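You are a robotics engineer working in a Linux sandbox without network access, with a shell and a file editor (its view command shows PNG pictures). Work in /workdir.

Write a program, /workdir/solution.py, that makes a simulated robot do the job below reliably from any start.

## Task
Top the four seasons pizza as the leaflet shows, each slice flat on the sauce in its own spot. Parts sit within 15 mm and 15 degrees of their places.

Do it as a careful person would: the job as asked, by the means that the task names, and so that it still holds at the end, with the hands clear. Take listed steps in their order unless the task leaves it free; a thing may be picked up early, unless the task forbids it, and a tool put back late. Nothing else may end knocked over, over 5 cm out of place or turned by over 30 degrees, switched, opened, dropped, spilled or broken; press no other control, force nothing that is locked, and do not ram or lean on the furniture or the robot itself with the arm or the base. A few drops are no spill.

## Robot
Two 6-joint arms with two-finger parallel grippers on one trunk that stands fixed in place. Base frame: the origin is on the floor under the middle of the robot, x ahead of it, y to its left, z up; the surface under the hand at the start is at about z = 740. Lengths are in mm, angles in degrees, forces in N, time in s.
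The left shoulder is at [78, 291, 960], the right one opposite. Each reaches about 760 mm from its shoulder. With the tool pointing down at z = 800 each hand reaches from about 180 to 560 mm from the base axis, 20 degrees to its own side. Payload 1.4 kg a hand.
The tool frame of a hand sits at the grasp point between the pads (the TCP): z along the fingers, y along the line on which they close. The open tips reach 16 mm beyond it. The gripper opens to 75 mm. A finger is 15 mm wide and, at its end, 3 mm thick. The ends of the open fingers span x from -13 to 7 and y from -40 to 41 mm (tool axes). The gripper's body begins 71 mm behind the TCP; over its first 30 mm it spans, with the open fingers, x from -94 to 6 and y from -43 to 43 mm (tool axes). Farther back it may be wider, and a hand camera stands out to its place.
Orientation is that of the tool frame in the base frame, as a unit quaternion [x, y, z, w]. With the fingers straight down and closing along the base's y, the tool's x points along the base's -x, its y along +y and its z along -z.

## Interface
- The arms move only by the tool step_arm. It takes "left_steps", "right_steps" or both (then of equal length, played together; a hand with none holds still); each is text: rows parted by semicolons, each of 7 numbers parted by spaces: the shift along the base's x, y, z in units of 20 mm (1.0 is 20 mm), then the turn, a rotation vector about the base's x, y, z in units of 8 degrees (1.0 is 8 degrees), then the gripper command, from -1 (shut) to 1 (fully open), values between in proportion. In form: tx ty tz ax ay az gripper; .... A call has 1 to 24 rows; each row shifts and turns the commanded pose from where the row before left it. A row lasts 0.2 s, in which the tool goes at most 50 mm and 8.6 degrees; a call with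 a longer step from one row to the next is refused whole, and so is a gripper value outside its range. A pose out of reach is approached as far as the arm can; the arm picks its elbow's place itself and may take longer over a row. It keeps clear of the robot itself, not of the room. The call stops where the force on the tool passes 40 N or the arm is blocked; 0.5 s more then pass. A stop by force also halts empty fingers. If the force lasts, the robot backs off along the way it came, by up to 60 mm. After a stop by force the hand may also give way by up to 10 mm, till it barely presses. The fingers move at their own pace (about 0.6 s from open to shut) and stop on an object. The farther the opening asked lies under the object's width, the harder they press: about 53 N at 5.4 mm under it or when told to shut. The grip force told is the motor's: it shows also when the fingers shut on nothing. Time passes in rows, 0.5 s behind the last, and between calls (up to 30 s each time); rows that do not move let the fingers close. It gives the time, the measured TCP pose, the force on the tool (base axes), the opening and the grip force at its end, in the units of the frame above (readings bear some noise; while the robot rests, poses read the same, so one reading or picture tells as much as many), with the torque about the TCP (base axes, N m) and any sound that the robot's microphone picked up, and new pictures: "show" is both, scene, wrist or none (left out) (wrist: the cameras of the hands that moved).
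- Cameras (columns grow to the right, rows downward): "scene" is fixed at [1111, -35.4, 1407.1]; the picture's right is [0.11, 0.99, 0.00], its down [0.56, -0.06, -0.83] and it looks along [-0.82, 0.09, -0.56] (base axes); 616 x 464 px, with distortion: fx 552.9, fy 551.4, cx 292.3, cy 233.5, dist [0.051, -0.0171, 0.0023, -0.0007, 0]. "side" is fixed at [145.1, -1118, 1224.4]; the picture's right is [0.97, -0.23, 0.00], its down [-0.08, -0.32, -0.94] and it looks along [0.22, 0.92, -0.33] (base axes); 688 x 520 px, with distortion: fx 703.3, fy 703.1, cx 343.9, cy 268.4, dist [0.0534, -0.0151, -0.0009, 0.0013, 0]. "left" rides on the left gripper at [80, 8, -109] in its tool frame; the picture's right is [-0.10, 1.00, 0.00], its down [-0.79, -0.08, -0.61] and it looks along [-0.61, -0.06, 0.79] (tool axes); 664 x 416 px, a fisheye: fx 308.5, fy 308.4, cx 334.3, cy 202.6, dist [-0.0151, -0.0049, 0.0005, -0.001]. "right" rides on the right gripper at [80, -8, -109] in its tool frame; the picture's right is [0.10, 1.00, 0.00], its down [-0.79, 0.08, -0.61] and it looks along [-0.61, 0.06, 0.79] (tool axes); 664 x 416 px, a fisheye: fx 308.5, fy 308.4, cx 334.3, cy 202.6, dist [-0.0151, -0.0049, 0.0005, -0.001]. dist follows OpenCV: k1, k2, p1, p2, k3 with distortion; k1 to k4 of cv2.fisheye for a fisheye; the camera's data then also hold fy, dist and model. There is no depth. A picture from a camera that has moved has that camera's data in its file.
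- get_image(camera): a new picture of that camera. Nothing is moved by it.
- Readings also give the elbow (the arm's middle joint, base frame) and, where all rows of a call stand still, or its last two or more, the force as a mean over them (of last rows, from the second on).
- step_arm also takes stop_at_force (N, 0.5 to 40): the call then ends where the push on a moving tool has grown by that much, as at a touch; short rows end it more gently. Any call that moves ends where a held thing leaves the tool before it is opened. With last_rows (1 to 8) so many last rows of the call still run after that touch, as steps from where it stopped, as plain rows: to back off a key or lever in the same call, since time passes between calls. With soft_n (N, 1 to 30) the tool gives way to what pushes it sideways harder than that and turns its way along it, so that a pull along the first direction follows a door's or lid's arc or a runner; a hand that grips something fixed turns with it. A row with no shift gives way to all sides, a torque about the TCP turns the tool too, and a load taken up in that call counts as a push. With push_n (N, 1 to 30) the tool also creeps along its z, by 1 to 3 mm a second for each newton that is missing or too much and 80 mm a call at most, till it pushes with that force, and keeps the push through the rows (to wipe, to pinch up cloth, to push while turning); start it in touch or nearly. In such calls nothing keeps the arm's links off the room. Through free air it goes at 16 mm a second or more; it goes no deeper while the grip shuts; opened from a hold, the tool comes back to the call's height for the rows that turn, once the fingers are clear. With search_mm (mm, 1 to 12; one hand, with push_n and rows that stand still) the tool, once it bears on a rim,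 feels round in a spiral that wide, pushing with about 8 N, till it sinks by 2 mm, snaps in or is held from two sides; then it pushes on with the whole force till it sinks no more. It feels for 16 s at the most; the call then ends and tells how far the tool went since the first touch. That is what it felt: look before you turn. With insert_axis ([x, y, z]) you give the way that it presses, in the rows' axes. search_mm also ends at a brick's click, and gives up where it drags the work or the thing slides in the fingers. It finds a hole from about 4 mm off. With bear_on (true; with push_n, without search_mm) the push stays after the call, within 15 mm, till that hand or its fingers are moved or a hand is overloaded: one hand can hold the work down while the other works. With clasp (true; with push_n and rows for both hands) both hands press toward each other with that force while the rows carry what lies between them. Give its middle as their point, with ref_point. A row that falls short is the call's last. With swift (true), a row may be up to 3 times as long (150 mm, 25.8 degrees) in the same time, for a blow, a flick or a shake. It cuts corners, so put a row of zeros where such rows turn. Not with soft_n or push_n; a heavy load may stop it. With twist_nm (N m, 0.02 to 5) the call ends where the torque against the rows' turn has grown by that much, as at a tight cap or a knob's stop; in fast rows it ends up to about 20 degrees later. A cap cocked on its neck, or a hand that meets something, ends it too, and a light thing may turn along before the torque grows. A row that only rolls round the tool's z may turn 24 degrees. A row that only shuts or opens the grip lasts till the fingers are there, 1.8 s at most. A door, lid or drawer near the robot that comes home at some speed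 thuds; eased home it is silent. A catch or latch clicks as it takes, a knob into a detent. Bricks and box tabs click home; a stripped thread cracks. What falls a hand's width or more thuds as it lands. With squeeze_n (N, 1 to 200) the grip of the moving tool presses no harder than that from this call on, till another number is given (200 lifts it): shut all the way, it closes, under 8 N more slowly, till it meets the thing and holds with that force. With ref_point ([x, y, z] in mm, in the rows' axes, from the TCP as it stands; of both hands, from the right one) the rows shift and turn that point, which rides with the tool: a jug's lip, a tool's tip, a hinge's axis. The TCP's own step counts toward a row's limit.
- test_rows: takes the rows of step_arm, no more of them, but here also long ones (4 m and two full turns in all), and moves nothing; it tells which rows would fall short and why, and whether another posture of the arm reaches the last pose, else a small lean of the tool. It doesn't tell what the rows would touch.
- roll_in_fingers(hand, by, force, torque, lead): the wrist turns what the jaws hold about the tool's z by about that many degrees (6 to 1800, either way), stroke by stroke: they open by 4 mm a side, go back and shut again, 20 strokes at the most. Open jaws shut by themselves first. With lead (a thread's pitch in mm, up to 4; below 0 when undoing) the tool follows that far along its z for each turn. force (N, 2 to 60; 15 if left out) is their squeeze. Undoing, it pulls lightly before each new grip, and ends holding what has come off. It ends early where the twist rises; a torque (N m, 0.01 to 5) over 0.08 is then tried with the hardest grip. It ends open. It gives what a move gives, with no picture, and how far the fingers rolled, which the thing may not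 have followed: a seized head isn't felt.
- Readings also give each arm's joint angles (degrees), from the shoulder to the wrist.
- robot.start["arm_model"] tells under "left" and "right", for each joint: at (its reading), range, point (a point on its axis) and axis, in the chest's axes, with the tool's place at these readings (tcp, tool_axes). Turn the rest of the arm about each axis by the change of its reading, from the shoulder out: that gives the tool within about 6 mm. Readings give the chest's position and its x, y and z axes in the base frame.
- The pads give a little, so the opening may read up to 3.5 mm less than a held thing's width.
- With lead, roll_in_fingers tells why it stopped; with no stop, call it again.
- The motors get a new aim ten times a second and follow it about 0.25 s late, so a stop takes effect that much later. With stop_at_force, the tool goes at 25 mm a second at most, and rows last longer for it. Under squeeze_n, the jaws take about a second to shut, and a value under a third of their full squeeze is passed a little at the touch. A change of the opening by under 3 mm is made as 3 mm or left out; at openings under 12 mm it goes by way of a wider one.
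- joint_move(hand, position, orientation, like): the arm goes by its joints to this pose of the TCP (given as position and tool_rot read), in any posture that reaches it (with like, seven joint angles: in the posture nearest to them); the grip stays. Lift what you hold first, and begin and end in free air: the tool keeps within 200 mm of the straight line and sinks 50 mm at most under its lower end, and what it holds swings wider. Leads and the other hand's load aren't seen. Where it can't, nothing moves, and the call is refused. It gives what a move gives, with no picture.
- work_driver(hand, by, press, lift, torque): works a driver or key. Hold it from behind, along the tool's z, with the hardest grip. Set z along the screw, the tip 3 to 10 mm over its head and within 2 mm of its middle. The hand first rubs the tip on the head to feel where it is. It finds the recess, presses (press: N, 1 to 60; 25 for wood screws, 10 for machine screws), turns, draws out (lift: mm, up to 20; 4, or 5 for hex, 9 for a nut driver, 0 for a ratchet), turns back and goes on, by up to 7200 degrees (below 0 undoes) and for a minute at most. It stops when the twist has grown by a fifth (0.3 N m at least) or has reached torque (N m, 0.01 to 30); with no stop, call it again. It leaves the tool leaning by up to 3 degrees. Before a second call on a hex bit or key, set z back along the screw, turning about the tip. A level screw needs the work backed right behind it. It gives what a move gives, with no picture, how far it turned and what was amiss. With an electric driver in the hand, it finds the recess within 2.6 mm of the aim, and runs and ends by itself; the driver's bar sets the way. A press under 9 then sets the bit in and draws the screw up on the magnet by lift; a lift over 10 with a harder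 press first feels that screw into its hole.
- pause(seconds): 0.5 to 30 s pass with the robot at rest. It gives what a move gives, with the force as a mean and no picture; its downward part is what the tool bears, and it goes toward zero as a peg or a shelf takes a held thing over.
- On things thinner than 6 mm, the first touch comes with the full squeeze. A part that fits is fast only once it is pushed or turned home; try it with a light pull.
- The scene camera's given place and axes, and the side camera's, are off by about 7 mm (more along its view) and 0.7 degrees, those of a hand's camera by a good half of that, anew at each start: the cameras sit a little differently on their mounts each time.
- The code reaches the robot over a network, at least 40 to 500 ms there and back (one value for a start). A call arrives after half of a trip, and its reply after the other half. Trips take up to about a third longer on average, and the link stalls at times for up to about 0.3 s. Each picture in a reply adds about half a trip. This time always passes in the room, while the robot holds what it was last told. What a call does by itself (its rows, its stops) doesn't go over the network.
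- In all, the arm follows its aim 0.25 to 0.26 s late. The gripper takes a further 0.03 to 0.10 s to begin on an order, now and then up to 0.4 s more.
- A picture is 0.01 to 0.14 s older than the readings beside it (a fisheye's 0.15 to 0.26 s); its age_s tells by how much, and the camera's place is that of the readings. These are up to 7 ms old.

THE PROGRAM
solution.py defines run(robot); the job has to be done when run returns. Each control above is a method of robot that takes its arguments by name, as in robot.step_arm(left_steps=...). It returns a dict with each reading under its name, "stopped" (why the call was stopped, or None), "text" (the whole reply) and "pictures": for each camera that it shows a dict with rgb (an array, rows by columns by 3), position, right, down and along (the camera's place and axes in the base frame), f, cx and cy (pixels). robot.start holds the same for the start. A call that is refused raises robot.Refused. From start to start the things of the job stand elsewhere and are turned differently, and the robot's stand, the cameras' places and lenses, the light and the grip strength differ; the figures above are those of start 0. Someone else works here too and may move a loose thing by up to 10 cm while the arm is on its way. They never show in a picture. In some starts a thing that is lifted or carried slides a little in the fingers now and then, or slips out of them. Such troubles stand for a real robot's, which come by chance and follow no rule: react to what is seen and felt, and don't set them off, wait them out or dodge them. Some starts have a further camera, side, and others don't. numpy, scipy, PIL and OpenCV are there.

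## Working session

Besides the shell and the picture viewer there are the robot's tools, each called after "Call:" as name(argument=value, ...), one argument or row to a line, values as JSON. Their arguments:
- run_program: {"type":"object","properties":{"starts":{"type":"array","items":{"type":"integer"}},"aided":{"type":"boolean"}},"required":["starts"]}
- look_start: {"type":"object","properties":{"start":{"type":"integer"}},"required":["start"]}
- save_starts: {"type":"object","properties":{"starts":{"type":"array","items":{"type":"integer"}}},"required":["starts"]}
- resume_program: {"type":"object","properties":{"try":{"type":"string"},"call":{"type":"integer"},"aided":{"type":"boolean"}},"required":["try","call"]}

Start 0 reads:
time: 0.0
left_position: [295.7, 153.6, 970.2]
left_tool_rot: [0.001, 1.0, -0.002, -0.002]
left_contact_force: [0.7, -0.1, -0.4]
left_ft_torque: [-0.01, 0.0, -0.03]
left_width: 75.1
left_finger_force: 0.1
left_joint angles: [27.5, 9.7, 0.0, 96.4, 74.0, 89.8, 27.4]
left_elbow: [117.1, 269.9, 1220.0]
right_position: [309.6, -123.3, 1000.0]
right_tool_rot: [-0.001, 1.0, 0.001, -0.002]
right_contact_force: [-0.9, 0.2, 0.3]
right_ft_torque: [-0.04, 0.01, 0.0]
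right_width: 75.1
right_finger_force: 0.0
right_joint angles: [31.0, 15.9, 0.0, 81.9, 82.3, 89.8, 30.8]
right_elbow: [138.8, -252.1, 1214.0]
chest position: [0.1, 0.2, 960.0]
chest axes: [[1.0, -0.0004, 0.0], [0.0004, 1.0, 0.0], [0.0, 0.0, 1.0]]
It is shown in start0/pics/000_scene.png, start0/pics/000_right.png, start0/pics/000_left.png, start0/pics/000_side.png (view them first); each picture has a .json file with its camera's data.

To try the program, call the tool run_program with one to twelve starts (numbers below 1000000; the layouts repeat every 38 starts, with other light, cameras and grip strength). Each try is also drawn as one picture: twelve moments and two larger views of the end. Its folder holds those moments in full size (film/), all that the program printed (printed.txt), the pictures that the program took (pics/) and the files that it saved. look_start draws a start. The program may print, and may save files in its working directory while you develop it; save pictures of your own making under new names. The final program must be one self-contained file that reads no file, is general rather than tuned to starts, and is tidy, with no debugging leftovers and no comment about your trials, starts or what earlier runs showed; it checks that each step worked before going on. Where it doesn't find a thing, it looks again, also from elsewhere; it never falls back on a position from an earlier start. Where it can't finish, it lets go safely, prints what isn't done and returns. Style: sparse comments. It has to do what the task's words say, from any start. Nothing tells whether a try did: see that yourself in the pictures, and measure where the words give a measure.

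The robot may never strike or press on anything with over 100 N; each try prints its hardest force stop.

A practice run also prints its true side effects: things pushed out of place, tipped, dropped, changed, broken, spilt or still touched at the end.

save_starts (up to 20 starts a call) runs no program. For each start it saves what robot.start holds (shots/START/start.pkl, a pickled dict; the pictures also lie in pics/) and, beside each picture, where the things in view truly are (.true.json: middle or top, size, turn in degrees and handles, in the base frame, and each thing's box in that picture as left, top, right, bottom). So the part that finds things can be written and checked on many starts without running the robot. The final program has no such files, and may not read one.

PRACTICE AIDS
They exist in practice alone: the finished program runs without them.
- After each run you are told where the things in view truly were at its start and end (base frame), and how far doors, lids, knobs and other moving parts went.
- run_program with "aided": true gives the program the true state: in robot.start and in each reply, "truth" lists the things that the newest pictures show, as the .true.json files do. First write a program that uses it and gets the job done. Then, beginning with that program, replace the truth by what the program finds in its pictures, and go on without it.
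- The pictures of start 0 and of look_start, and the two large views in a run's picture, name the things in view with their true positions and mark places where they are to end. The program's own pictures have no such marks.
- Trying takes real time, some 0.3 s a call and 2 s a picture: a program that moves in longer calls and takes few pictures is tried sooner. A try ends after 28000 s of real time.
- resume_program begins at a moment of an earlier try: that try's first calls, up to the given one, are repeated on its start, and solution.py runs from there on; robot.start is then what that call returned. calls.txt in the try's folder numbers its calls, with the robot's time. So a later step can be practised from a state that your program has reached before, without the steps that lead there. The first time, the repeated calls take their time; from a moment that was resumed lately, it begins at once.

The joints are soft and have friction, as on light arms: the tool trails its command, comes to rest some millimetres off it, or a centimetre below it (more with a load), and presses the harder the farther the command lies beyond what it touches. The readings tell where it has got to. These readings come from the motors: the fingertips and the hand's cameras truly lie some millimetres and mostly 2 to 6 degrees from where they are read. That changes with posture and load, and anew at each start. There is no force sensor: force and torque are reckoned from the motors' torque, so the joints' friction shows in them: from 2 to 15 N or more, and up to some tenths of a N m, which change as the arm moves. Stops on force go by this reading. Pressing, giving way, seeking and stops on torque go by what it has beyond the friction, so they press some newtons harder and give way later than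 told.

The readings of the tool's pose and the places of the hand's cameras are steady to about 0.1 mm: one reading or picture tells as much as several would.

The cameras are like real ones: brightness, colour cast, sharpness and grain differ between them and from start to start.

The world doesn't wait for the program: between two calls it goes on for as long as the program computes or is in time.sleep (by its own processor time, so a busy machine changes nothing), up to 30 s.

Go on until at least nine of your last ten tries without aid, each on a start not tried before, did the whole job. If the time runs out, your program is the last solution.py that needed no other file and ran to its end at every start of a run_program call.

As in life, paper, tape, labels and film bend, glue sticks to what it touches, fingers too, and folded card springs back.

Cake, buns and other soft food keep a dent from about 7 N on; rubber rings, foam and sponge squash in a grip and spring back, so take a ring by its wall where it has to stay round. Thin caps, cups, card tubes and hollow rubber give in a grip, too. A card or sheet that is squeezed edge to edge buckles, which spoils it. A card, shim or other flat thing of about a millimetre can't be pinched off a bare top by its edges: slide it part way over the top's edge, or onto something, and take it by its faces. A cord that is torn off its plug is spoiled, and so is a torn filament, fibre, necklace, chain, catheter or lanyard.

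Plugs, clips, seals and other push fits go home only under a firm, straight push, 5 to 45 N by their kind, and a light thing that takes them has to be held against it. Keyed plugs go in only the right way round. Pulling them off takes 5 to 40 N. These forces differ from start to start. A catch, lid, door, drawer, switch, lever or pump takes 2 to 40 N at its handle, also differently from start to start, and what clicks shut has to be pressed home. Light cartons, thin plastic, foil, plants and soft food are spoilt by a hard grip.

```bash
cd /workdir; ls -laR . | head -50; for f in start0/pics/*.json; do echo $f; cat $f; echo; done; nproc; free -g; python3 -c "import cv2, scipy, numpy; print(cv2.__version__, scipy.__version__, numpy.__version__)"
```

```text
.:
total 16
drwxr-xr-x  4 agent agent 4096 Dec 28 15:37 .
drwxr-xr-x 22 root  root  4096 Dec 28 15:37 ..
drwxr-xr-x  2 agent agent 4096 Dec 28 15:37 pics
drwxr-xr-x  3 agent agent 4096 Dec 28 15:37 start0

./pics:
total 8
drwxr-xr-x 2 agent agent 4096 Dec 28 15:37 .
drwxr-xr-x 4 agent agent 4096 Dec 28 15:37 ..

./start0:
total 12
drwxr-xr-x 3 agent agent 4096 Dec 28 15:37 .
drwxr-xr-x 4 agent agent 4096 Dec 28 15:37 ..
drwxr-xr-x 2 agent agent 4096 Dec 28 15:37 pics

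./start0/pics:
total 1792
drwxr-xr-x 2 agent agent   4096 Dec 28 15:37 .
drwxr-xr-x 3 agent agent   4096 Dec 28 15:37 ..
-rw-r--r-- 1 agent agent    275 Jan  1  1970 000_left.json
-rw-r--r-- 1 agent agent 432839 Jan  1  1970 000_left.png
-rw-r--r-- 1 agent agent    273 Jan  1  1970 000_right.json
-rw-r--r-- 1 agent agent 441264 Jan  1  1970 000_right.png
-rw-r--r-- 1 agent agent    274 Jan  1  1970 000_scene.json
-rw-r--r-- 1 agent agent 388806 Jan  1  1970 000_scene.png
-rw-r--r-- 1 agent agent    277 Jan  1  1970 000_side.json
-rw-r--r-- 1 agent agent 542587 Jan  1  1970 000_side.png
start0/pics/000_left.json
{"position": [216.3, 161.7, 1079.2], "right": [0.0993, 0.9951, -0.0032], "down": [0.7891, -0.0768, 0.6096], "along": [0.6062, -0.0632, -0.7927], "f": 308.5, "cx": 334.3, "cy": 202.6, "fy": 308.4, "dist": [-0.0151, -0.0049, 0.0005, -0.001], "model": "fisheye", "age_s": 0.189}
start0/pics/000_right.json
{"position": [229.4, -131.5, 1109.7], "right": [-0.0997, 0.995, 0.0023], "down": [0.7888, 0.0776, 0.6098], "along": [0.6065, 0.0626, -0.7926], "f": 308.5, "cx": 334.3, "cy": 202.6, "fy": 308.4, "dist": [-0.0151, -0.0049, 0.0005, -0.001], "model": "fisheye", "age_s": 0.231}
start0/pics/000_scene.json
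{"position": [1111.0, -35.4, 1407.1], "right": [0.1076, 0.9942, 0.0], "down": [0.5616, -0.0608, -0.8252], "along": [-0.8204, 0.0888, -0.5649], "f": 552.9, "cx": 292.3, "cy": 233.5, "fy": 551.4, "dist": [0.051, -0.0171, 0.0023, -0.0007, 0], "model": "radial", "age_s": 0.025}
start0/pics/000_side.json
{"position": [145.1, -1118.0, 1224.4], "right": [0.9723, -0.2336, 0.0], "down": [-0.0773, -0.3217, -0.9437], "along": [0.2204, 0.9176, -0.3308], "f": 703.3, "cx": 343.9, "cy": 268.4, "fy": 703.1, "dist": [0.0534, -0.0151, -0.0009, 0.0013, 0], "model": "radial", "age_s": 0.015}
2
               total        used        free      shared  buff/cache   available
Mem:               3           0           3           0           0           3
Swap:              0           0           0
4.12.0 1.16.1 2.3.5
```

View /workdir/start0/pics/000_scene.png

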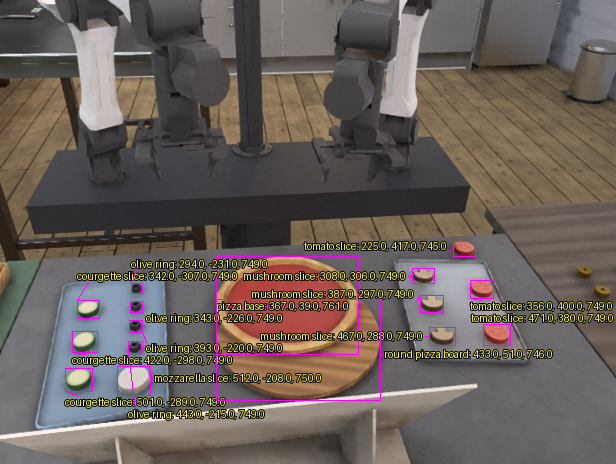

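View /workdir/start0/pics/000_right.png

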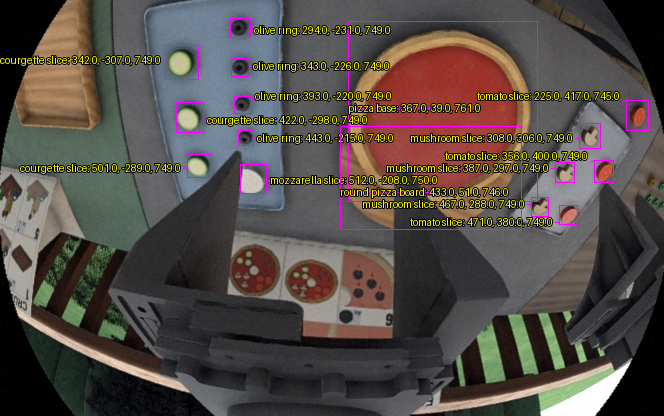

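View /workdir/start0/pics/000_left.png

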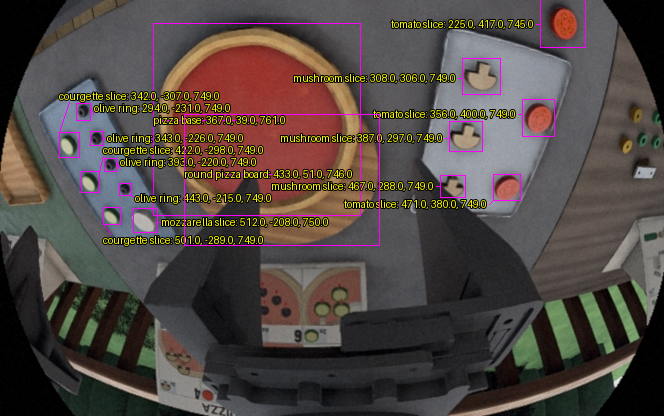

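View /workdir/start0/pics/000_side.png

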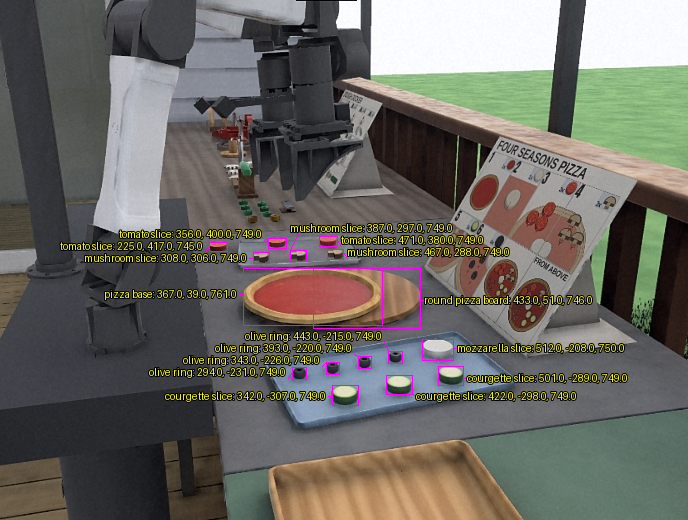

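Call:
save_starts(
  starts=[0,1,2,3,4,5,6,7,8,9,10,11,12,13,14,15,16,17,18,19],
)

```text
shots/0: start.pkl, pics/000_scene.true.json, pics/000_right.true.json, pics/000_left.true.json, pics/000_side.true.json
shots/1: start.pkl, pics/000_scene.true.json, pics/000_right.true.json, pics/000_left.true.json, pics/000_side.true.json
shots/2: start.pkl, pics/000_scene.true.json, pics/000_right.true.json, pics/000_left.true.json, pics/000_side.true.json
shots/3: start.pkl, pics/000_scene.true.json, pics/000_right.true.json, pics/000_left.true.json, pics/000_side.true.json
shots/4: start.pkl, pics/000_scene.true.json, pics/000_right.true.json, pics/000_left.true.json, pics/000_side.true.json
shots/5: start.pkl, pics/000_scene.true.json, pics/000_right.true.json, pics/000_left.true.json, pics/000_side.true.json
shots/6: start.pkl, pics/000_scene.true.json, pics/000_right.true.json, pics/000_left.true.json, pics/000_side.true.json
shots/7: start.pkl, pics/000_scene.true.json, pics/000_right.true.json, pics/000_left.true.json, pics/000_side.true.json
shots/8: start.pkl, pics/000_scene.true.json, pics/000_right.true.json, pics/000_left.true.json, pics/000_side.true.json
shots/9: start.pkl, pics/000_scene.true.json, pics/000_right.true.json, pics/000_left.true.json, pics/000_side.true.json
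shots/10: start.pkl, pics/000_scene.true.json, pics/000_right.true.json, pics/000_left.true.json, pics/000_side.true.json
shots/11: start.pkl, pics/000_scene.true.json, pics/000_right.true.json, pics/000_left.true.json, pics/000_side.true.json
shots/12: start.pkl, pics/000_scene.true.json, pics/000_right.true.json, pics/000_left.true.json, pics/000_side.true.json
shots/13: start.pkl, pics/000_scene.true.json, pics/000_right.true.json, pics/000_left.true.json, pics/000_side.true.json
shots/14: start.pkl, pics/000_scene.true.json, pics/000_right.true.json, pics/000_left.true.json, pics/000_side.true.json
shots/15: start.pkl, pics/000_scene.true.json, pics/000_right.true.json, pics/000_left.true.json, pics/000_side.true.json
shots/16: start.pkl, pics/000_scene.true.json, pics/000_right.true.json, pics/000_left.true.json, pics/000_side.true.json
shots/17: start.pkl, pics/000_scene.true.json, pics/000_right.true.json, pics/000_left.true.json, pics/000_side.true.json
shots/18: start.pkl, pics/000_scene.true.json, pics/000_right.true.json, pics/000_left.true.json, pics/000_side.true.json
shots/19: start.pkl, pics/000_scene.true.json, pics/000_right.true.json, pics/000_left.true.json, pics/000_side.true.json
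```

Call:
look_start(
  start=1,
)

```text
time: 0.0
left_position: [266.2, 455.7, 999.6]
left_tool_rot: [-0.001, 1.0, 0.007, 0.002]
left_contact_force: [0.3, -0.3, 1.2]
left_ft_torque: [0.0, -0.02, -0.05]
left_width: 74.9
left_finger_force: 0.0
left_joint angles: [-31.6, 4.4, 0.0, 95.5, 79.5, 90.6, -31.5]
left_elbow: [95.0, 321.1, 1223.1]
right_position: [257.1, -467.3, 968.8]
right_tool_rot: [0.001, 1.0, -0.004, -0.002]
right_contact_force: [-0.4, 0.5, 0.1]
right_ft_torque: [-0.02, -0.01, -0.02]
right_width: 74.9
right_finger_force: 0.1
right_joint angles: [-34.5, 4.6, 0.0, 102.4, 72.9, 90.5, -34.4]
right_elbow: [94.0, -323.0, 1223.0]
chest position: [-0.1, -0.0, 959.9]
chest axes: [[1.0, -0.0004, 0.0], [0.0004, 1.0, 0.0], [0.0, 0.0, 1.0]]
pictures: runs/002_start1/pics/000_scene.png, runs/002_start1/pics/000_right.png, runs/002_start1/pics/000_left.png, runs/002_start1/pics/000_side.png
```

```bash
cd /workdir; ls shots/0 shots/0/pics; cat shots/0/pics/000_scene.true.json; echo; python3 -c "
import pickle
s=pickle.load(open('shots/0/start.pkl','rb'))
for k,v in s.items():
    if k=='pictures':
        for c,p in v.items(): print(c,{a:(b if a!='rgb' else b.shape) for a,b in p.items()})
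    else: print(k,repr(v))
"
```

```text
shots/0:
pics
start.pkl

shots/0/pics:
000_left.json
000_left.png
000_left.true.json
000_right.json
000_right.png
000_right.true.json
000_scene.json
000_scene.png
000_scene.true.json
000_side.json
000_side.png
000_side.true.json
{"time_s": 0.0, "things": [{"name": "pizza base", "centre": [367.0, 39.0, 761.0], "size": [250.0, 250.0, 17.0], "yaw": -46.0, "tilt": 0, "foot_top_z": [753.0, 770.0], "box": [216, 256, 358, 354]}, {"name": "mozzarella slice", "centre": [512.0, -208.0, 750.0], "size": [46.0, 46.0, 13.0], "yaw": -84.0, "tilt": 0, "foot_top_z": [744.0, 757.0], "box": [117, 366, 150, 395]}, {"name": "tomato slice", "centre": [356.0, 400.0, 749.0], "size": [40.0, 40.0, 11.0], "yaw": 167.0, "tilt": 0, "foot_top_z": [744.0, 755.0], "box": [470, 280, 493, 298]}, {"name": "tomato slice", "centre": [471.0, 380.0, 749.0], "size": [40.0, 40.0, 11.0], "yaw": 60.0, "tilt": 0, "foot_top_z": [744.0, 755.0], "box": [483, 324, 510, 345]}, {"name": "tomato slice", "centre": [225.0, 417.0, 745.0], "size": [40.0, 40.0, 11.0], "yaw": -84.0, "tilt": 0, "foot_top_z": [740.0, 751.0], "box": [453, 241, 475, 256]}, {"name": "mushroom slice", "centre": [308.0, 306.0, 749.0], "size": [40.0, 33.0, 11.0], "yaw": -96.0, "tilt": 0, "foot_top_z": [744.0, 755.0], "box": [412, 268, 434, 283]}, {"name": "mushroom slice", "centre": [387.0, 297.0, 749.0], "size": [40.0, 33.0, 11.0], "yaw": -96.0, "tilt": 0, "foot_top_z": [744.0, 755.0], "box": [420, 295, 443, 312]}, {"name": "mushroom slice", "centre": [467.0, 288.0, 749.0], "size": [40.0, 33.0, 11.0], "yaw": -96.0, "tilt": 0, "foot_top_z": [744.0, 755.0], "box": [429, 327, 455, 345]}, {"name": "courgette slice", "centre": [342.0, -307.0, 749.0], "size": [36.0, 36.0, 11.0], "yaw": -84.0, "tilt": 0, "foot_top_z":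 [744.0, 755.0], "box": [77, 300, 99, 318]}, {"name": "courgette slice", "centre": [422.0, -298.0, 749.0], "size": [36.0, 36.0, 11.0], "yaw": -84.0, "tilt": 0, "foot_top_z": [744.0, 755.0], "box": [72, 331, 97, 352]}, {"name": "courgette slice", "centre": [501.0, -289.0, 749.0], "size": [36.0, 36.0, 11.0], "yaw": -84.0, "tilt": 0, "foot_top_z": [744.0, 755.0], "box": [65, 368, 92, 391]}, {"name": "olive ring", "centre": [294.0, -231.0, 749.0], "size": [20.0, 17.0, 11.0], "yaw": -84.0, "tilt": 0, "foot_top_z": [744.0, 755.0], "box": [131, 283, 142, 293]}, {"name": "olive ring", "centre": [343.0, -226.0, 749.0], "size": [20.0, 17.0, 11.0], "yaw": -84.0, "tilt": 0, "foot_top_z": [744.0, 755.0], "box": [130, 301, 142, 312]}, {"name": "olive ring", "centre": [393.0, -220.0, 749.0], "size": [20.0, 17.0, 11.0], "yaw": -84.0, "tilt": 0, "foot_top_z": [744.0, 755.0], "box": [129, 320, 142, 332]}, {"name": "olive ring", "centre": [443.0, -215.0, 749.0], "size": [20.0, 17.0, 11.0], "yaw": -84.0, "tilt": 0, "foot_top_z": [744.0, 755.0], "box": [128, 341, 142, 353]}, {"name": "round pizza board", "centre": [433.0, 51.0, 746.0], "size": [272.0, 272.0, 13.0], "yaw": -102.0, "tilt": 0, "foot_top_z": [740.0, 753.0], "box": [216, 299, 380, 400]}]}
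stopped None
text 'time: 0.0\nleft_position: [295.7, 153.6, 970.2]\nleft_tool_rot: [0.001, 1.0, -0.002, -0.002]\nleft_contact_force: [0.7, -0.1, -0.4]\nleft_ft_torque: [-0.01, 0.0, -0.03]\nleft_width: 75.1\nleft_finger_force: 0.1\nleft_joint angles: [27.5, 9.7, 0.0, 96.4, 74.0, 89.8, 27.4]\nleft_elbow: [117.1, 269.9, 1220.0]\nright_position: [309.6, -123.3, 1000.0]\nright_tool_rot: [-0.001, 1.0, 0.001, -0.002]\nright_contact_force: [-0.9, 0.2, 0.3]\nright_ft_torque: [-0.04, 0.01, 0.0]\nright_width: 75.1\nright_finger_force: 0.0\nright_joint angles: [31.0, 15.9, 0.0, 81.9, 82.3, 89.8, 30.8]\nright_elbow: [138.8, -252.1, 1214.0]\nchest position: [0.1, 0.2, 960.0]\nchest axes: [[1.0, -0.0004, 0.0], [0.0004, 1.0, 0.0], [0.0, 0.0, 1.0]]'
time 0.0
left_position [295.7, 153.6, 970.2]
left_tool_rot [0.001, 1.0, -0.002, -0.002]
left_contact_force [0.7, -0.1, -0.4]
left_ft_torque [-0.01, 0.0, -0.03]
left_width 75.1
left_finger_force 0.1
left_joint angles [27.5, 9.7, 0.0, 96.4, 74.0, 89.8, 27.4]
left_elbow [117.1, 269.9, 1220.0]
right_position [309.6, -123.3, 1000.0]
right_tool_rot [-0.001, 1.0, 0.001, -0.002]
right_contact_force [-0.9, 0.2, 0.3]
right_ft_torque [-0.04, 0.01, 0.0]
right_width 75.1
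right_finger_force 0.0
right_joint angles [31.0, 15.9, 0.0, 81.9, 82.3, 89.8, 30.8]
right_elbow [138.8, -252.1, 1214.0]
chest position [0.1, 0.2, 960.0]
chest axes [[1.0, -0.0004, 0.0], [0.0004, 1.0, 0.0], [0.0, 0.0, 1.0]]
scene {'position': array([1111. ,  -35.4, 1407.1]), 'right': array([0.1076, 0.9942, 0.    ]), 'down': array([ 0.5616, -0.0608, -0.8252]), 'along': array([-0.8204,  0.0888, -0.5649]), 'f': 552.9, 'cx': 292.3, 'cy': 233.5, 'fy': 551.4, 'dist': array([ 0.051 , -0.0171,  0.0023, -0.0007,  0.    ]), 'model': 'radial', 'age_s': 0.025, 'rgb': (464, 616, 3)}
right {'position': array([ 229.4, -131.5, 1109.7]), 'right': array([-0.0997,  0.995 ,  0.0023]), 'down': array([0.7888, 0.0776, 0.6098]), 'along': array([ 0.6065,  0.0626, -0.7926]), 'f': 308.5, 'cx': 334.3, 'cy': 202.6, 'fy': 308.4, 'dist': array([-0.0151, -0.0049,  0.0005, -0.001 ]), 'model': 'fisheye', 'age_s': 0.231, 'rgb': (416, 664, 3)}
left {'position': array([ 216.3,  161.7, 1079.2]), 'right': array([ 0.0993,  0.9951, -0.0032]), 'down': array([ 0.7891, -0.0768,  0.6096]), 'along': array([ 0.6062, -0.0632, -0.7927]), 'f': 308.5, 'cx': 334.3, 'cy': 202.6, 'fy': 308.4, 'dist': array([-0.0151, -0.0049,  0.0005, -0.001 ]), 'model': 'fisheye', 'age_s': 0.189, 'rgb': (416, 664, 3)}
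side {'position': array([  145.1, -1118. ,  1224.4]), 'right': array([ 0.9723, -0.2336,  0.    ]), 'down': array([-0.0773, -0.3217, -0.9437]), 'along': array([ 0.2204,  0.9176, -0.3308]), 'f': 703.3, 'cx': 343.9, 'cy': 268.4, 'fy': 703.1, 'dist': array([ 0.0534, -0.0151, -0.0009,  0.0013,  0.    ]), 'model': 'radial', 'age_s': 0.015, 'rgb': (520, 688, 3)}
arm_model {'left': {'at': [27.48, 9.66, 0.0, 96.4, 74.03, 89.75, 27.43], 'range': [[-148.0, 173.0], [-88.0, 118.0], [0.0, 0.0], [2.0, 175.0], [-88.0, 88.0], [2.0, 178.0], [-118.0, 118.0]], 'point': [[60.0, 300.0, -40.9], [77.7, 290.7, 0.0], [77.7, 290.7, 0.0], [117.0, 270.3, 260.3], [340.6, 154.0, 250.1], [375.6, 135.8, 176.1], [340.4, 154.0, 140.8]], 'axis': [[0.0, 0.0, -1.0], [0.4615, 0.8871, 0.0], [0.0, 0.0, 0.0], [0.4615, 0.8871, 0.0], [0.4615, 0.8871, 0.0], [0.8871, -0.4615, -0.0016], [0.0034, 0.0031, 1.0]], 'slides': [False, False, False, False, False, False, False], 'tcp': [296.0, 153.6, 10.0], 'tool_axes': [[-1.0, 0.001, 0.0034], [0.001, 1.0, -0.0031], [-0.0034, -0.0031, -1.0]]}, 'right': {'at': [31.0, 15.91, 0.0, 81.92, 82.26, 89.82, 30.84], 'range': [[-148.0, 173.0], [-88.0, 118.0], [0.0, 0.0], [2.0, 175.0], [-88.0, 88.0], [2.0, 178.0], [-118.0, 118.0]], 'point': [[60.0, -300.0, -40.9], [77.1, -289.7, 0.0], [77.1, -289.7, 0.0], [139.2, -252.4, 253.9], [354.2, -123.2, 279.9], [388.0, -102.9, 205.9], [354.0, -123.2, 170.6]], 'axis': [[0.0, 0.0, 1.0], [-0.5151, 0.8572, 0.0], [0.0, 0.0, 0.0], [-0.5151, 0.8572, 0.0], [-0.5151, 0.8572, 0.0], [-0.8572, -0.5151, 0.0017], [-0.003, 0.0018, -1.0]], 'slides': [False, False, False, False, False, False, False], 'tcp': [309.6, -123.1, 39.8], 'tool_axes': [[-1.0, -0.0029, 0.003], [-0.0029, 1.0, 0.0018], [-0.003, 0.0018, -1.0]]}}
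```

View /workdir/runs/002_start1/pics/000_scene.png

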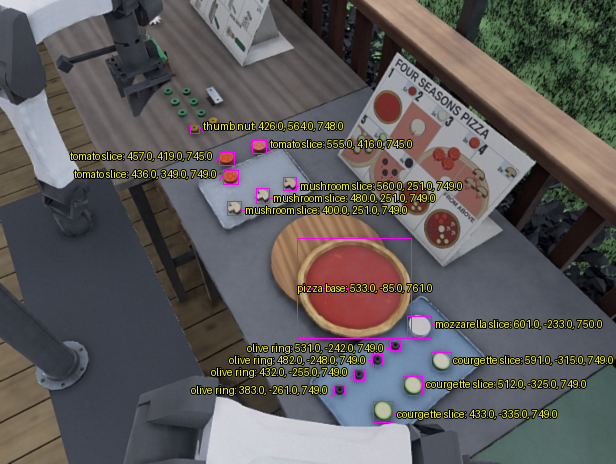

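View /workdir/runs/002_start1/pics/000_side.png

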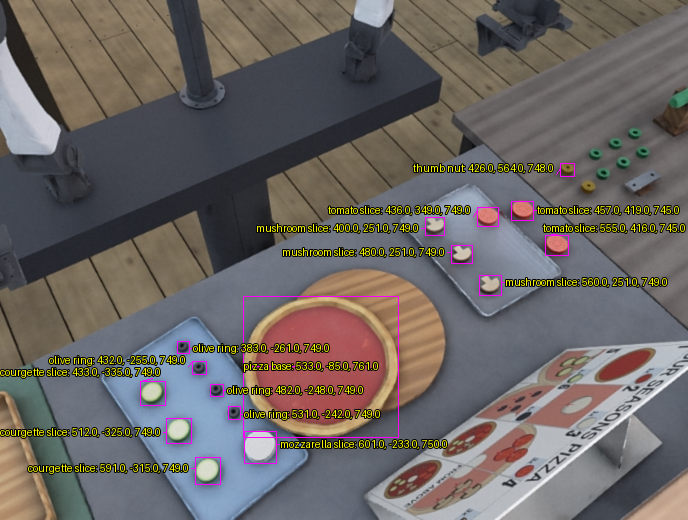

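```bash
cd /workdir; mkdir -p tmp; cat > tmp/sheet.py <<'E'
import pickle,json,glob,sys,numpy as np,cv2
def load(n): return pickle.load(open(f'shots/{n}/start.pkl','rb'))
def truth(n):
    out=[]
    for f in glob.glob(f'shots/{n}/pics/*.true.json'):
        for t in json.load(open(f))['things']:
            if not any(t['name']==o['name'] and t['centre']==o['centre'] for o in out): out.append(t)
    return out
if __name__=='__main__':
  for n in range(20):
    s=load(n);T=truth(n)
    print(n,s['left_position'],s['right_position'],{c:p['position'].round().tolist() for c,p in s['pictures'].items() if c in('scene','side')})
    for nm in sorted(set(t['name'] for t in T)):
        print('   ',nm,[t['size'] for t in T if t['name']==nm][0],[(*map(int,t['centre']),int(t['yaw'])) for t in T if t['name']==nm])
E
python3 tmp/sheet.py
```

```text
0 [295.7, 153.6, 970.2] [309.6, -123.3, 1000.0] {'scene': [1111.0, -35.0, 1407.0], 'side': [145.0, -1118.0, 1224.0]}
    courgette slice [36.0, 36.0, 11.0] [(342, -307, 749, -84), (422, -298, 749, -84), (501, -289, 749, -84)]
    mozzarella slice [46.0, 46.0, 13.0] [(512, -208, 750, -84)]
    mushroom slice [40.0, 33.0, 11.0] [(308, 306, 749, -96), (387, 297, 749, -96), (467, 288, 749, -96)]
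    olive ring [20.0, 17.0, 11.0] [(294, -231, 749, -84), (343, -226, 749, -84), (393, -220, 749, -84), (443, -215, 749, -84)]
    pizza base [250.0, 250.0, 17.0] [(367, 39, 761, -46)]
    round pizza board [272.0, 272.0, 13.0] [(433, 51, 746, -102)]
    tomato slice [40.0, 40.0, 11.0] [(356, 400, 749, 167), (471, 380, 749, 60), (225, 417, 745, -84)]
1 [266.2, 455.7, 999.6] [257.1, -467.3, 968.8] {'scene': [170.0, -466.0, 1697.0], 'side': [947.0, -317.0, 1697.0]}
    courgette slice [36.0, 36.0, 11.0] [(433, -335, 749, -83), (512, -325, 749, -83), (591, -315, 749, -83)]
    mozzarella slice [46.0, 46.0, 13.0] [(601, -233, 750, -83)]
    mushroom slice [40.0, 33.0, 11.0] [(400, 251, 749, -90), (480, 251, 749, -90), (560, 251, 749, -90)]
    olive ring [20.0, 17.0, 11.0] [(383, -261, 749, -83), (432, -255, 749, -83), (482, -248, 749, -83), (531, -242, 749, -83)]
    pizza base [250.0, 250.0, 17.0] [(533, -85, 761, 130)]
    thumb nut [25.0, 25.0, 16.0] [(426, 564, 748, 180)]
    tomato slice [40.0, 40.0, 11.0] [(436, 349, 749, -46), (555, 416, 745, 93), (457, 419, 745, -165)]
2 [301.0, 254.9, 969.8] [295.6, -407.3, 966.8] {'scene': [874.0, -439.0, 1648.0], 'side': [-76.0, 831.0, 1234.0]}
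    bread tray [230.0, 230.0, 30.0] [(380, -535, 755, -90)]
    courgette slice [36.0, 36.0, 11.0] [(375, -193, 749, -96), (455, -201, 749, -96), (535, -210, 749, -96)]
    mozzarella slice [46.0, 46.0, 13.0] [(563, -132, 750, -96)]
    mushroom slice [40.0, 33.0, 11.0] [(350, 351, 749, -90), (430, 351, 749, -90), (510, 351, 749, -90)]
    olive ring [20.0, 17.0, 11.0] [(344, -110, 749, -96), (394, -115, 749, -96), (443, -120, 749, -96), (493, -125, 749, -96)]
    pizza base [250.0, 250.0, 17.0] [(505, 125, 761, 69)]
    tomato slice [40.0, 40.0, 11.0] [(601, 512, 745, 91), (533, 436, 749, -26), (605, 383, 745, 8)]
3 [249.5, 479.1, 995.1] [319.5, -94.3, 969.9] {'scene': [18.0, -677.0, 1138.0], 'side': [-55.0, 1034.0, 1604.0]}
    blue topping tray [180.0, 320.0, 11.0] [(411, -234, 745, -85)]
    courgette slice [36.0, 36.0, 11.0] [(335, -281, 749, -85), (415, -274, 749, -85), (494, -266, 749, -85)]
    mozzarella slice [46.0, 46.0, 13.0] [(507, -185, 750, -85)]
    mushroom slice [40.0, 33.0, 11.0] [(350, 301, 749, -90), (430, 301, 749, -90), (510, 301, 749, -90)]
    olive ring [20.0, 17.0, 11.0] [(288, -205, 749, -85), (337, -201, 749, -85), (387, -196, 749, -85), (437, -191, 749, -85)]
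    pizza base [250.0, 250.0, 17.0] [(366, -53, 761, 50)]
    tomato slice [40.0, 40.0, 11.0] [(350, 381, 749, -90), (480, 471, 745, 55), (604, 392, 745, 155)]
4 [317.2, 237.0, 1004.4] [290.9, -417.1, 995.0] {'scene': [44.0, -334.0, 1714.0], 'side': [105.0, 470.0, 1713.0]}
    courgette slice [36.0, 36.0, 11.0] [(456, -300, 749, -77), (534, -282, 749, -77), (611, -264, 749, -77)]
    mozzarella slice [46.0, 46.0, 13.0] [(613, -182, 750, -77)]
    mushroom slice [40.0, 33.0, 11.0] [(405, 298, 749, -91), (485, 297, 750, -91), (565, 296, 750, -91)]
    olive ring [20.0, 17.0, 11.0] [(399, -231, 749, -77), (447, -220, 749, -77), (496, -209, 749, -77), (545, -197, 749, -77)]
    pizza base [250.0, 250.0, 17.0] [(523, 180, 763, 24)]
    steel topping tray [180.0, 260.0, 11.0] [(486, 337, 745, -91)]
    tomato slice [40.0, 40.0, 11.0] [(305, 342, 745, -29), (452, 468, 745, -12), (321, 444, 745, -153)]
5 [321.7, 90.9, 969.4] [287.8, -169.3, 1015.1] {'scene': [891.0, -293.0, 1576.0], 'side': [-186.0, -1102.0, 1404.0]}
    courgette slice [36.0, 36.0, 11.0] [(308, -391, 749, -88), (388, -388, 749, -88), (468, -386, 749, -88)]
    mozzarella slice [46.0, 46.0, 13.0] [(486, -305, 750, -88)]
    mushroom slice [40.0, 33.0, 11.0] [(314, 189, 749, -88), (394, 191, 749, -88), (474, 193, 749, -88)]
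    olive ring [20.0, 17.0, 11.0] [(266, -312, 749, -88), (316, -311, 749, -88), (366, -309, 749, -88), (416, -307, 749, -88)]
    pizza base [250.0, 250.0, 17.0] [(433, -93, 761, -93)]
    round pizza board [272.0, 272.0, 13.0] [(401, -48, 746, -97)]
    tomato slice [40.0, 40.0, 11.0] [(385, 255, 749, 122), (216, 369, 745, -131), (486, 295, 749, -106)]
6 [308.2, 125.9, 1006.8] [277.0, -448.1, 968.3] {'scene': [1296.0, 285.0, 1386.0], 'side': [-8.0, 1380.0, 1749.0]}
    bread tray [230.0, 230.0, 30.0] [(480, -585, 755, -90)]
    courgette slice [36.0, 36.0, 11.0] [(434, -304, 749, -92), (514, -307, 749, -92), (594, -309, 749, -92)]
    mozzarella slice [46.0, 46.0, 13.0] [(617, -230, 750, -92)]
    mushroom slice [40.0, 33.0, 11.0] [(450, 301, 749, -90), (530, 301, 749, -90), (610, 301, 749, -90)]
    olive ring [20.0, 17.0, 11.0] [(397, -223, 749, -92), (447, -224, 749, -92), (497, -226, 749, -92), (547, -228, 749, -92)]
    pizza base [250.0, 250.0, 17.0] [(535, 81, 761, 70)]
    tomato slice [40.0, 40.0, 11.0] [(499, 408, 749, -168), (702, 339, 745, -28), (581, 361, 749, 47)]
7 [274.7, 440.7, 966.8] [301.9, -142.0, 969.7] {'scene': [929.0, -308.0, 1628.0], 'side': [99.0, -226.0, 2122.0]}
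    courgette slice [36.0, 36.0, 11.0] [(370, -385, 749, -95), (450, -391, 749, -95), (529, -398, 749, -95)]
    mozzarella slice [46.0, 46.0, 13.0] [(556, -320, 750, -95)]
    mushroom slice [40.0, 33.0, 11.0] [(350, 201, 749, -90), (430, 201, 749, -90), (510, 201, 749, -90)]
    olive ring [20.0, 17.0, 11.0] [(336, -302, 749, -95), (386, -306, 749, -95), (436, -310, 749, -95), (486, -314, 749, -95)]
    pizza base [250.0, 250.0, 17.0] [(476, -33, 761, -67)]
    thumb nut [25.0, 25.0, 16.0] [(376, 514, 748, 180)]
    tomato slice [40.0, 40.0, 11.0] [(600, 343, 745, -17), (482, 307, 749, 96), (593, 253, 745, -22)]
8 [247.9, 481.1, 968.4] [274.1, -444.2, 968.4] {'scene': [593.0, -736.0, 1514.0], 'side': [402.0, 781.0, 1513.0]}
    bread tray [230.0, 230.0, 30.0] [(480, -585, 755, -90)]
    courgette slice [36.0, 36.0, 11.0] [(472, -266, 749, -100), (551, -280, 749, -100), (630, -293, 749, -100)]
    mozzarella slice [46.0, 46.0, 13.0] [(664, -218, 750, -100)]
    mushroom slice [40.0, 33.0, 11.0] [(436, 293, 749, -90), (516, 293, 749, -90), (596, 294, 749, -90)]
    olive ring [20.0, 17.0, 11.0] [(447, -180, 749, -100), (496, -189, 749, -100), (545, -198, 749, -100), (595, -206, 749, -100)]
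    pizza base [250.0, 250.0, 17.0] [(458, -15, 761, -22)]
    tomato slice [40.0, 40.0, 11.0] [(700, 379, 745, 121), (622, 462, 745, 92), (396, 459, 745, 90)]
9 [319.4, 101.5, 969.8] [339.9, -199.6, 969.8] {'scene': [935.0, -369.0, 1550.0], 'side': [196.0, 225.0, 1737.0]}
    blue topping tray [180.0, 320.0, 11.0] [(456, -305, 745, -87)]
    courgette slice [36.0, 36.0, 11.0] [(378, -349, 749, -87), (458, -345, 749, -87), (538, -341, 749, -87)]
    mozzarella slice [46.0, 46.0, 13.0] [(554, -260, 750, -87)]
    mushroom slice [40.0, 33.0, 11.0] [(400, 251, 749, -90), (480, 251, 749, -90), (560, 251, 749, -90)]
    olive ring [20.0, 17.0, 11.0] [(334, -271, 749, -87), (384, -269, 749, -87), (434, -266, 749, -87), (484, -264, 749, -87)]
    pizza base [250.0, 250.0, 17.0] [(470, -86, 761, 100)]
    tomato slice [40.0, 40.0, 11.0] [(642, 294, 745, 135), (426, 328, 749, -78), (542, 344, 749, -9)]
10 [275.3, 443.5, 968.6] [307.0, -128.6, 997.7] {'scene': [1039.0, -284.0, 1572.0], 'side': [-396.0, 907.0, 2090.0]}
    courgette slice [36.0, 36.0, 11.0] [(324, -392, 749, -97), (404, -401, 749, -97), (483, -411, 749, -97)]
    mozzarella slice [46.0, 46.0, 13.0] [(513, -334, 750, -97)]
    mushroom slice [40.0, 33.0, 11.0] [(350, 201, 749, -90), (430, 201, 749, -90), (510, 201, 749, -90)]
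    olive ring [20.0, 17.0, 11.0] [(294, -307, 749, -97), (344, -313, 749, -97), (393, -319, 749, -97), (443, -325, 749, -97)]
    pizza base [250.0, 250.0, 17.0] [(428, -39, 761, -7)]
    thumb nut [25.0, 25.0, 16.0] [(376, 514, 748, 180)]
    tomato slice [40.0, 40.0, 11.0] [(281, 340, 745, 35), (576, 354, 745, 90), (398, 363, 745, 137)]
11 [253.2, 473.0, 968.6] [270.4, -451.7, 1023.8] {'scene': [239.0, -558.0, 1716.0], 'side': [-98.0, 1226.0, 2057.0]}
    courgette slice [36.0, 36.0, 11.0] [(476, -288, 749, -94), (556, -294, 749, -94), (635, -299, 749, -94)]
    mozzarella slice [46.0, 46.0, 13.0] [(661, -221, 750, -94)]
    mushroom slice [40.0, 33.0, 11.0] [(450, 301, 749, -90), (530, 301, 749, -90), (610, 301, 749, -90)]
    olive ring [20.0, 17.0, 11.0] [(441, -206, 749, -94), (491, -209, 749, -94), (541, -213, 749, -94), (591, -216, 749, -94)]
    pizza base [250.0, 250.0, 17.0] [(583, -45, 761, -52)]
    thumb nut [25.0, 25.0, 16.0] [(476, 614, 748, 180)]
    tomato slice [40.0, 40.0, 11.0] [(365, 372, 745, -1), (365, 457, 745, -165), (710, 398, 745, -139)]
12 [253.5, 472.8, 967.5] [271.3, -453.1, 968.6] {'scene': [846.0, -864.0, 1146.0], 'side': [299.0, 724.0, 1558.0]}
    courgette slice [36.0, 36.0, 11.0] [(462, -328, 749, -88), (542, -325, 749, -88), (622, -323, 749, -88)]
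    mozzarella slice [46.0, 46.0, 13.0] [(639, -242, 750, -88)]
    mushroom slice [40.0, 33.0, 11.0] [(450, 251, 749, -90), (530, 251, 749, -90), (610, 251, 749, -90)]
    olive ring [20.0, 17.0, 11.0] [(419, -250, 749, -88), (469, -248, 749, -88), (519, -246, 749, -88), (569, -244, 749, -88)]
    pizza base [250.0, 250.0, 17.0] [(441, 33, 761, -34)]
    thumb nut [25.0, 25.0, 16.0] [(476, 564, 748, 180)]
    tomato slice [40.0, 40.0, 11.0] [(425, 337, 749, 108), (660, 420, 745, -2), (458, 415, 745, 177)]
13 [347.5, 186.5, 970.0] [274.0, -449.4, 967.9] {'scene': [790.0, 649.0, 1534.0], 'side': [205.0, 761.0, 1534.0]}
    bread tray [230.0, 230.0, 30.0] [(380, -585, 755, -90)]
    courgette slice [36.0, 36.0, 11.0] [(357, -301, 749, -94), (437, -307, 749, -94), (517, -313, 749, -94)]
    mozzarella slice [46.0, 46.0, 13.0] [(543, -234, 750, -94)]
    mushroom slice [40.0, 33.0, 11.0] [(350, 301, 749, -90), (430, 301, 749, -90), (510, 301, 749, -90)]
    olive ring [20.0, 17.0, 11.0] [(323, -219, 749, -94), (373, -222, 749, -94), (423, -226, 749, -94), (473, -229, 749, -94)]
    pizza base [250.0, 250.0, 17.0] [(445, -11, 761, -101)]
    tomato slice [40.0, 40.0, 11.0] [(270, 337, 745, 49), (277, 420, 745, 81), (600, 423, 745, 93)]
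14 [308.8, 244.7, 994.0] [270.5, -35.2, 970.1] {'scene': [989.0, -591.0, 1707.0], 'side': [-8.0, -583.0, 1867.0]}
    courgette slice [36.0, 36.0, 11.0] [(373, -241, 749, -82), (452, -230, 749, -82), (531, -220, 749, -82)]
    mozzarella slice [46.0, 46.0, 13.0] [(540, -138, 750, -82)]
    mushroom slice [40.0, 33.0, 11.0] [(350, 351, 749, -90), (430, 351, 749, -90), (510, 351, 749, -90)]
    olive ring [20.0, 17.0, 11.0] [(322, -167, 749, -82), (372, -161, 749, -82), (421, -154, 749, -82), (471, -147, 749, -82)]
    pizza base [250.0, 250.0, 17.0] [(467, 107, 761, -29)]
    round pizza board [272.0, 272.0, 13.0] [(437, 122, 746, -81)]
    tomato slice [40.0, 40.0, 11.0] [(293, 504, 745, 150), (262, 392, 745, -105), (423, 519, 745, 56)]
15 [356.0, 293.0, 969.8] [265.9, -61.1, 969.8] {'scene': [200.0, 801.0, 1436.0], 'side': [921.0, 489.0, 1528.0]}
    courgette slice [36.0, 36.0, 11.0] [(373, -308, 749, -82), (453, -297, 749, -82), (532, -287, 749, -82)]
    mozzarella slice [46.0, 46.0, 13.0] [(541, -205, 750, -82)]
    mushroom slice [40.0, 33.0, 11.0] [(349, 302, 749, -90), (429, 301, 749, -90), (510, 301, 749, -90)]
    olive ring [20.0, 17.0, 11.0] [(323, -234, 749, -82), (373, -227, 749, -82), (422, -221, 749, -82), (472, -214, 749, -82)]
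    pizza base [250.0, 250.0, 17.0] [(362, 175, 762, 1)]
    steel topping tray [180.0, 260.0, 11.0] [(430, 341, 745, -90)]
    tomato slice [40.0, 40.0, 11.0] [(352, 406, 749, 44), (448, 466, 745, -95), (260, 403, 745, -84)]
16 [271.0, 39.2, 970.4] [234.2, -496.3, 968.7] {'scene': [255.0, -12.0, 1824.0], 'side': [739.0, -688.0, 1554.0]}
    courgette slice [36.0, 36.0, 11.0] [(369, -357, 749, -86), (449, -351, 749, -86), (528, -345, 749, -86)]
    mozzarella slice [46.0, 46.0, 13.0] [(543, -264, 750, -86)]
    mushroom slice [40.0, 33.0, 11.0] [(350, 201, 749, -90), (430, 201, 749, -90), (510, 201, 749, -90)]
    olive ring [20.0, 17.0, 11.0] [(323, -280, 749, -86), (373, -276, 749, -86), (423, -276, 749, -85), (478, -299, 749, -103)]
    pizza base [250.0, 250.0, 17.0] [(444, -146, 761, -106)]
    round pizza board [272.0, 272.0, 13.0] [(445, -20, 746, -86)]
    tomato slice [40.0, 40.0, 11.0] [(252, 293, 745, -50), (598, 267, 745, 43), (439, 307, 749, 8)]
17 [279.6, 443.8, 969.1] [245.4, -483.1, 1014.6] {'scene': [965.0, -842.0, 1195.0], 'side': [108.0, 998.0, 2270.0]}
    courgette slice [36.0, 36.0, 11.0] [(459, -338, 749, -89), (538, -337, 749, -89), (618, -336, 749, -89)]
    mozzarella slice [46.0, 46.0, 13.0] [(638, -256, 750, -89)]
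    mushroom slice [40.0, 33.0, 11.0] [(488, 247, 749, -92), (568, 245, 749, -92), (648, 243, 749, -92)]
    olive ring [20.0, 17.0, 11.0] [(418, -259, 749, -89), (468, -258, 749, -90), (517, -259, 749, -91), (568, -257, 749, -89)]
    pizza base [250.0, 250.0, 17.0] [(485, -146, 763, 105)]
    thumb nut [25.0, 25.0, 16.0] [(476, 564, 748, 180)]
    tomato slice [40.0, 40.0, 11.0] [(420, 370, 745, -50), (501, 331, 749, -167), (552, 420, 745, 156)]
18 [236.6, 492.4, 970.0] [285.2, -433.1, 967.8] {'scene': [833.0, -453.0, 1670.0], 'side': [141.0, -476.0, 1670.0]}
    bread tray [230.0, 230.0, 30.0] [(430, -535, 755, -90)]
    courgette slice [36.0, 36.0, 11.0] [(374, -214, 749, -93), (454, -219, 749, -93), (534, -223, 749, -93)]
    mozzarella slice [46.0, 46.0, 13.0] [(558, -144, 750, -93)]
    mushroom slice [40.0, 33.0, 11.0] [(415, 344, 749, -90), (495, 344, 749, -90), (575, 344, 749, -90)]
    olive ring [20.0, 17.0, 11.0] [(339, -132, 749, -93), (389, -135, 749, -93), (439, -138, 749, -93), (488, -140, 749, -93)]
    pizza base [250.0, 250.0, 17.0] [(496, 0, 761, -98)]
    tomato slice [40.0, 40.0, 11.0] [(325, 449, 745, -98), (656, 453, 745, 15), (369, 517, 745, 23)]
19 [247.4, 484.9, 969.5] [321.2, -90.9, 970.5] {'scene': [877.0, -485.0, 1581.0], 'side': [-112.0, -818.0, 2206.0]}
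    courgette slice [36.0, 36.0, 11.0] [(425, -308, 749, -87), (504, -304, 749, -87), (584, -299, 749, -87)]
    mozzarella slice [46.0, 46.0, 13.0] [(599, -218, 750, -87)]
    mushroom slice [40.0, 33.0, 11.0] [(450, 251, 749, -90), (530, 251, 749, -90), (610, 251, 749, -90)]
    olive ring [20.0, 17.0, 11.0] [(380, -231, 749, -87), (430, -228, 749, -87), (480, -225, 749, -87), (530, -222, 749, -87)]
    pizza base [250.0, 250.0, 17.0] [(589, 87, 761, 18)]
    thumb nut [25.0, 25.0, 16.0] [(476, 564, 748, -180)]
    tomato slice [40.0, 40.0, 11.0] [(376, 306, 745, 9), (532, 415, 745, 77), (698, 348, 745, -137)]
```

Call:
save_starts(
  starts=[20,21,22,23,24,25,26,27,28,29,30,31,32,33,34,35,36,37,38,39],
)

```text
shots/20: start.pkl, pics/000_scene.true.json, pics/000_right.true.json, pics/000_left.true.json, pics/000_side.true.json
shots/21: start.pkl, pics/000_scene.true.json, pics/000_right.true.json, pics/000_left.true.json, pics/000_side.true.json
shots/22: start.pkl, pics/000_scene.true.json, pics/000_right.true.json, pics/000_left.true.json, pics/000_side.true.json
shots/23: start.pkl, pics/000_scene.true.json, pics/000_right.true.json, pics/000_left.true.json, pics/000_side.true.json
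shots/24: start.pkl, pics/000_scene.true.json, pics/000_right.true.json, pics/000_left.true.json, pics/000_side.true.json
shots/25: start.pkl, pics/000_scene.true.json, pics/000_right.true.json, pics/000_left.true.json, pics/000_side.true.json
shots/26: start.pkl, pics/000_scene.true.json, pics/000_right.true.json, pics/000_left.true.json, pics/000_side.true.json
shots/27: start.pkl, pics/000_scene.true.json, pics/000_right.true.json, pics/000_left.true.json, pics/000_side.true.json
shots/28: start.pkl, pics/000_scene.true.json, pics/000_right.true.json, pics/000_left.true.json, pics/000_side.true.json
shots/29: start.pkl, pics/000_scene.true.json, pics/000_right.true.json, pics/000_left.true.json, pics/000_side.true.json
shots/30: start.pkl, pics/000_scene.true.json, pics/000_right.true.json, pics/000_left.true.json, pics/000_side.true.json
shots/31: start.pkl, pics/000_scene.true.json, pics/000_right.true.json, pics/000_left.true.json, pics/000_side.true.json
shots/32: start.pkl, pics/000_scene.true.json, pics/000_right.true.json, pics/000_left.true.json, pics/000_side.true.json
shots/33: start.pkl, pics/000_scene.true.json, pics/000_right.true.json, pics/000_left.true.json, pics/000_side.true.json
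shots/34: start.pkl, pics/000_scene.true.json, pics/000_right.true.json, pics/000_left.true.json, pics/000_side.true.json
shots/35: start.pkl, pics/000_scene.true.json, pics/000_right.true.json, pics/000_left.true.json, pics/000_side.true.json
shots/36: start.pkl, pics/000_scene.true.json, pics/000_right.true.json, pics/000_left.true.json, pics/000_side.true.json
shots/37: start.pkl, pics/000_scene.true.json, pics/000_right.true.json, pics/000_left.true.json, pics/000_side.true.json
shots/38: start.pkl, pics/000_scene.true.json, pics/000_right.true.json, pics/000_left.true.json, pics/000_side.true.json
shots/39: start.pkl, pics/000_scene.true.json, pics/000_right.true.json, pics/000_left.true.json, pics/000_side.true.json
```

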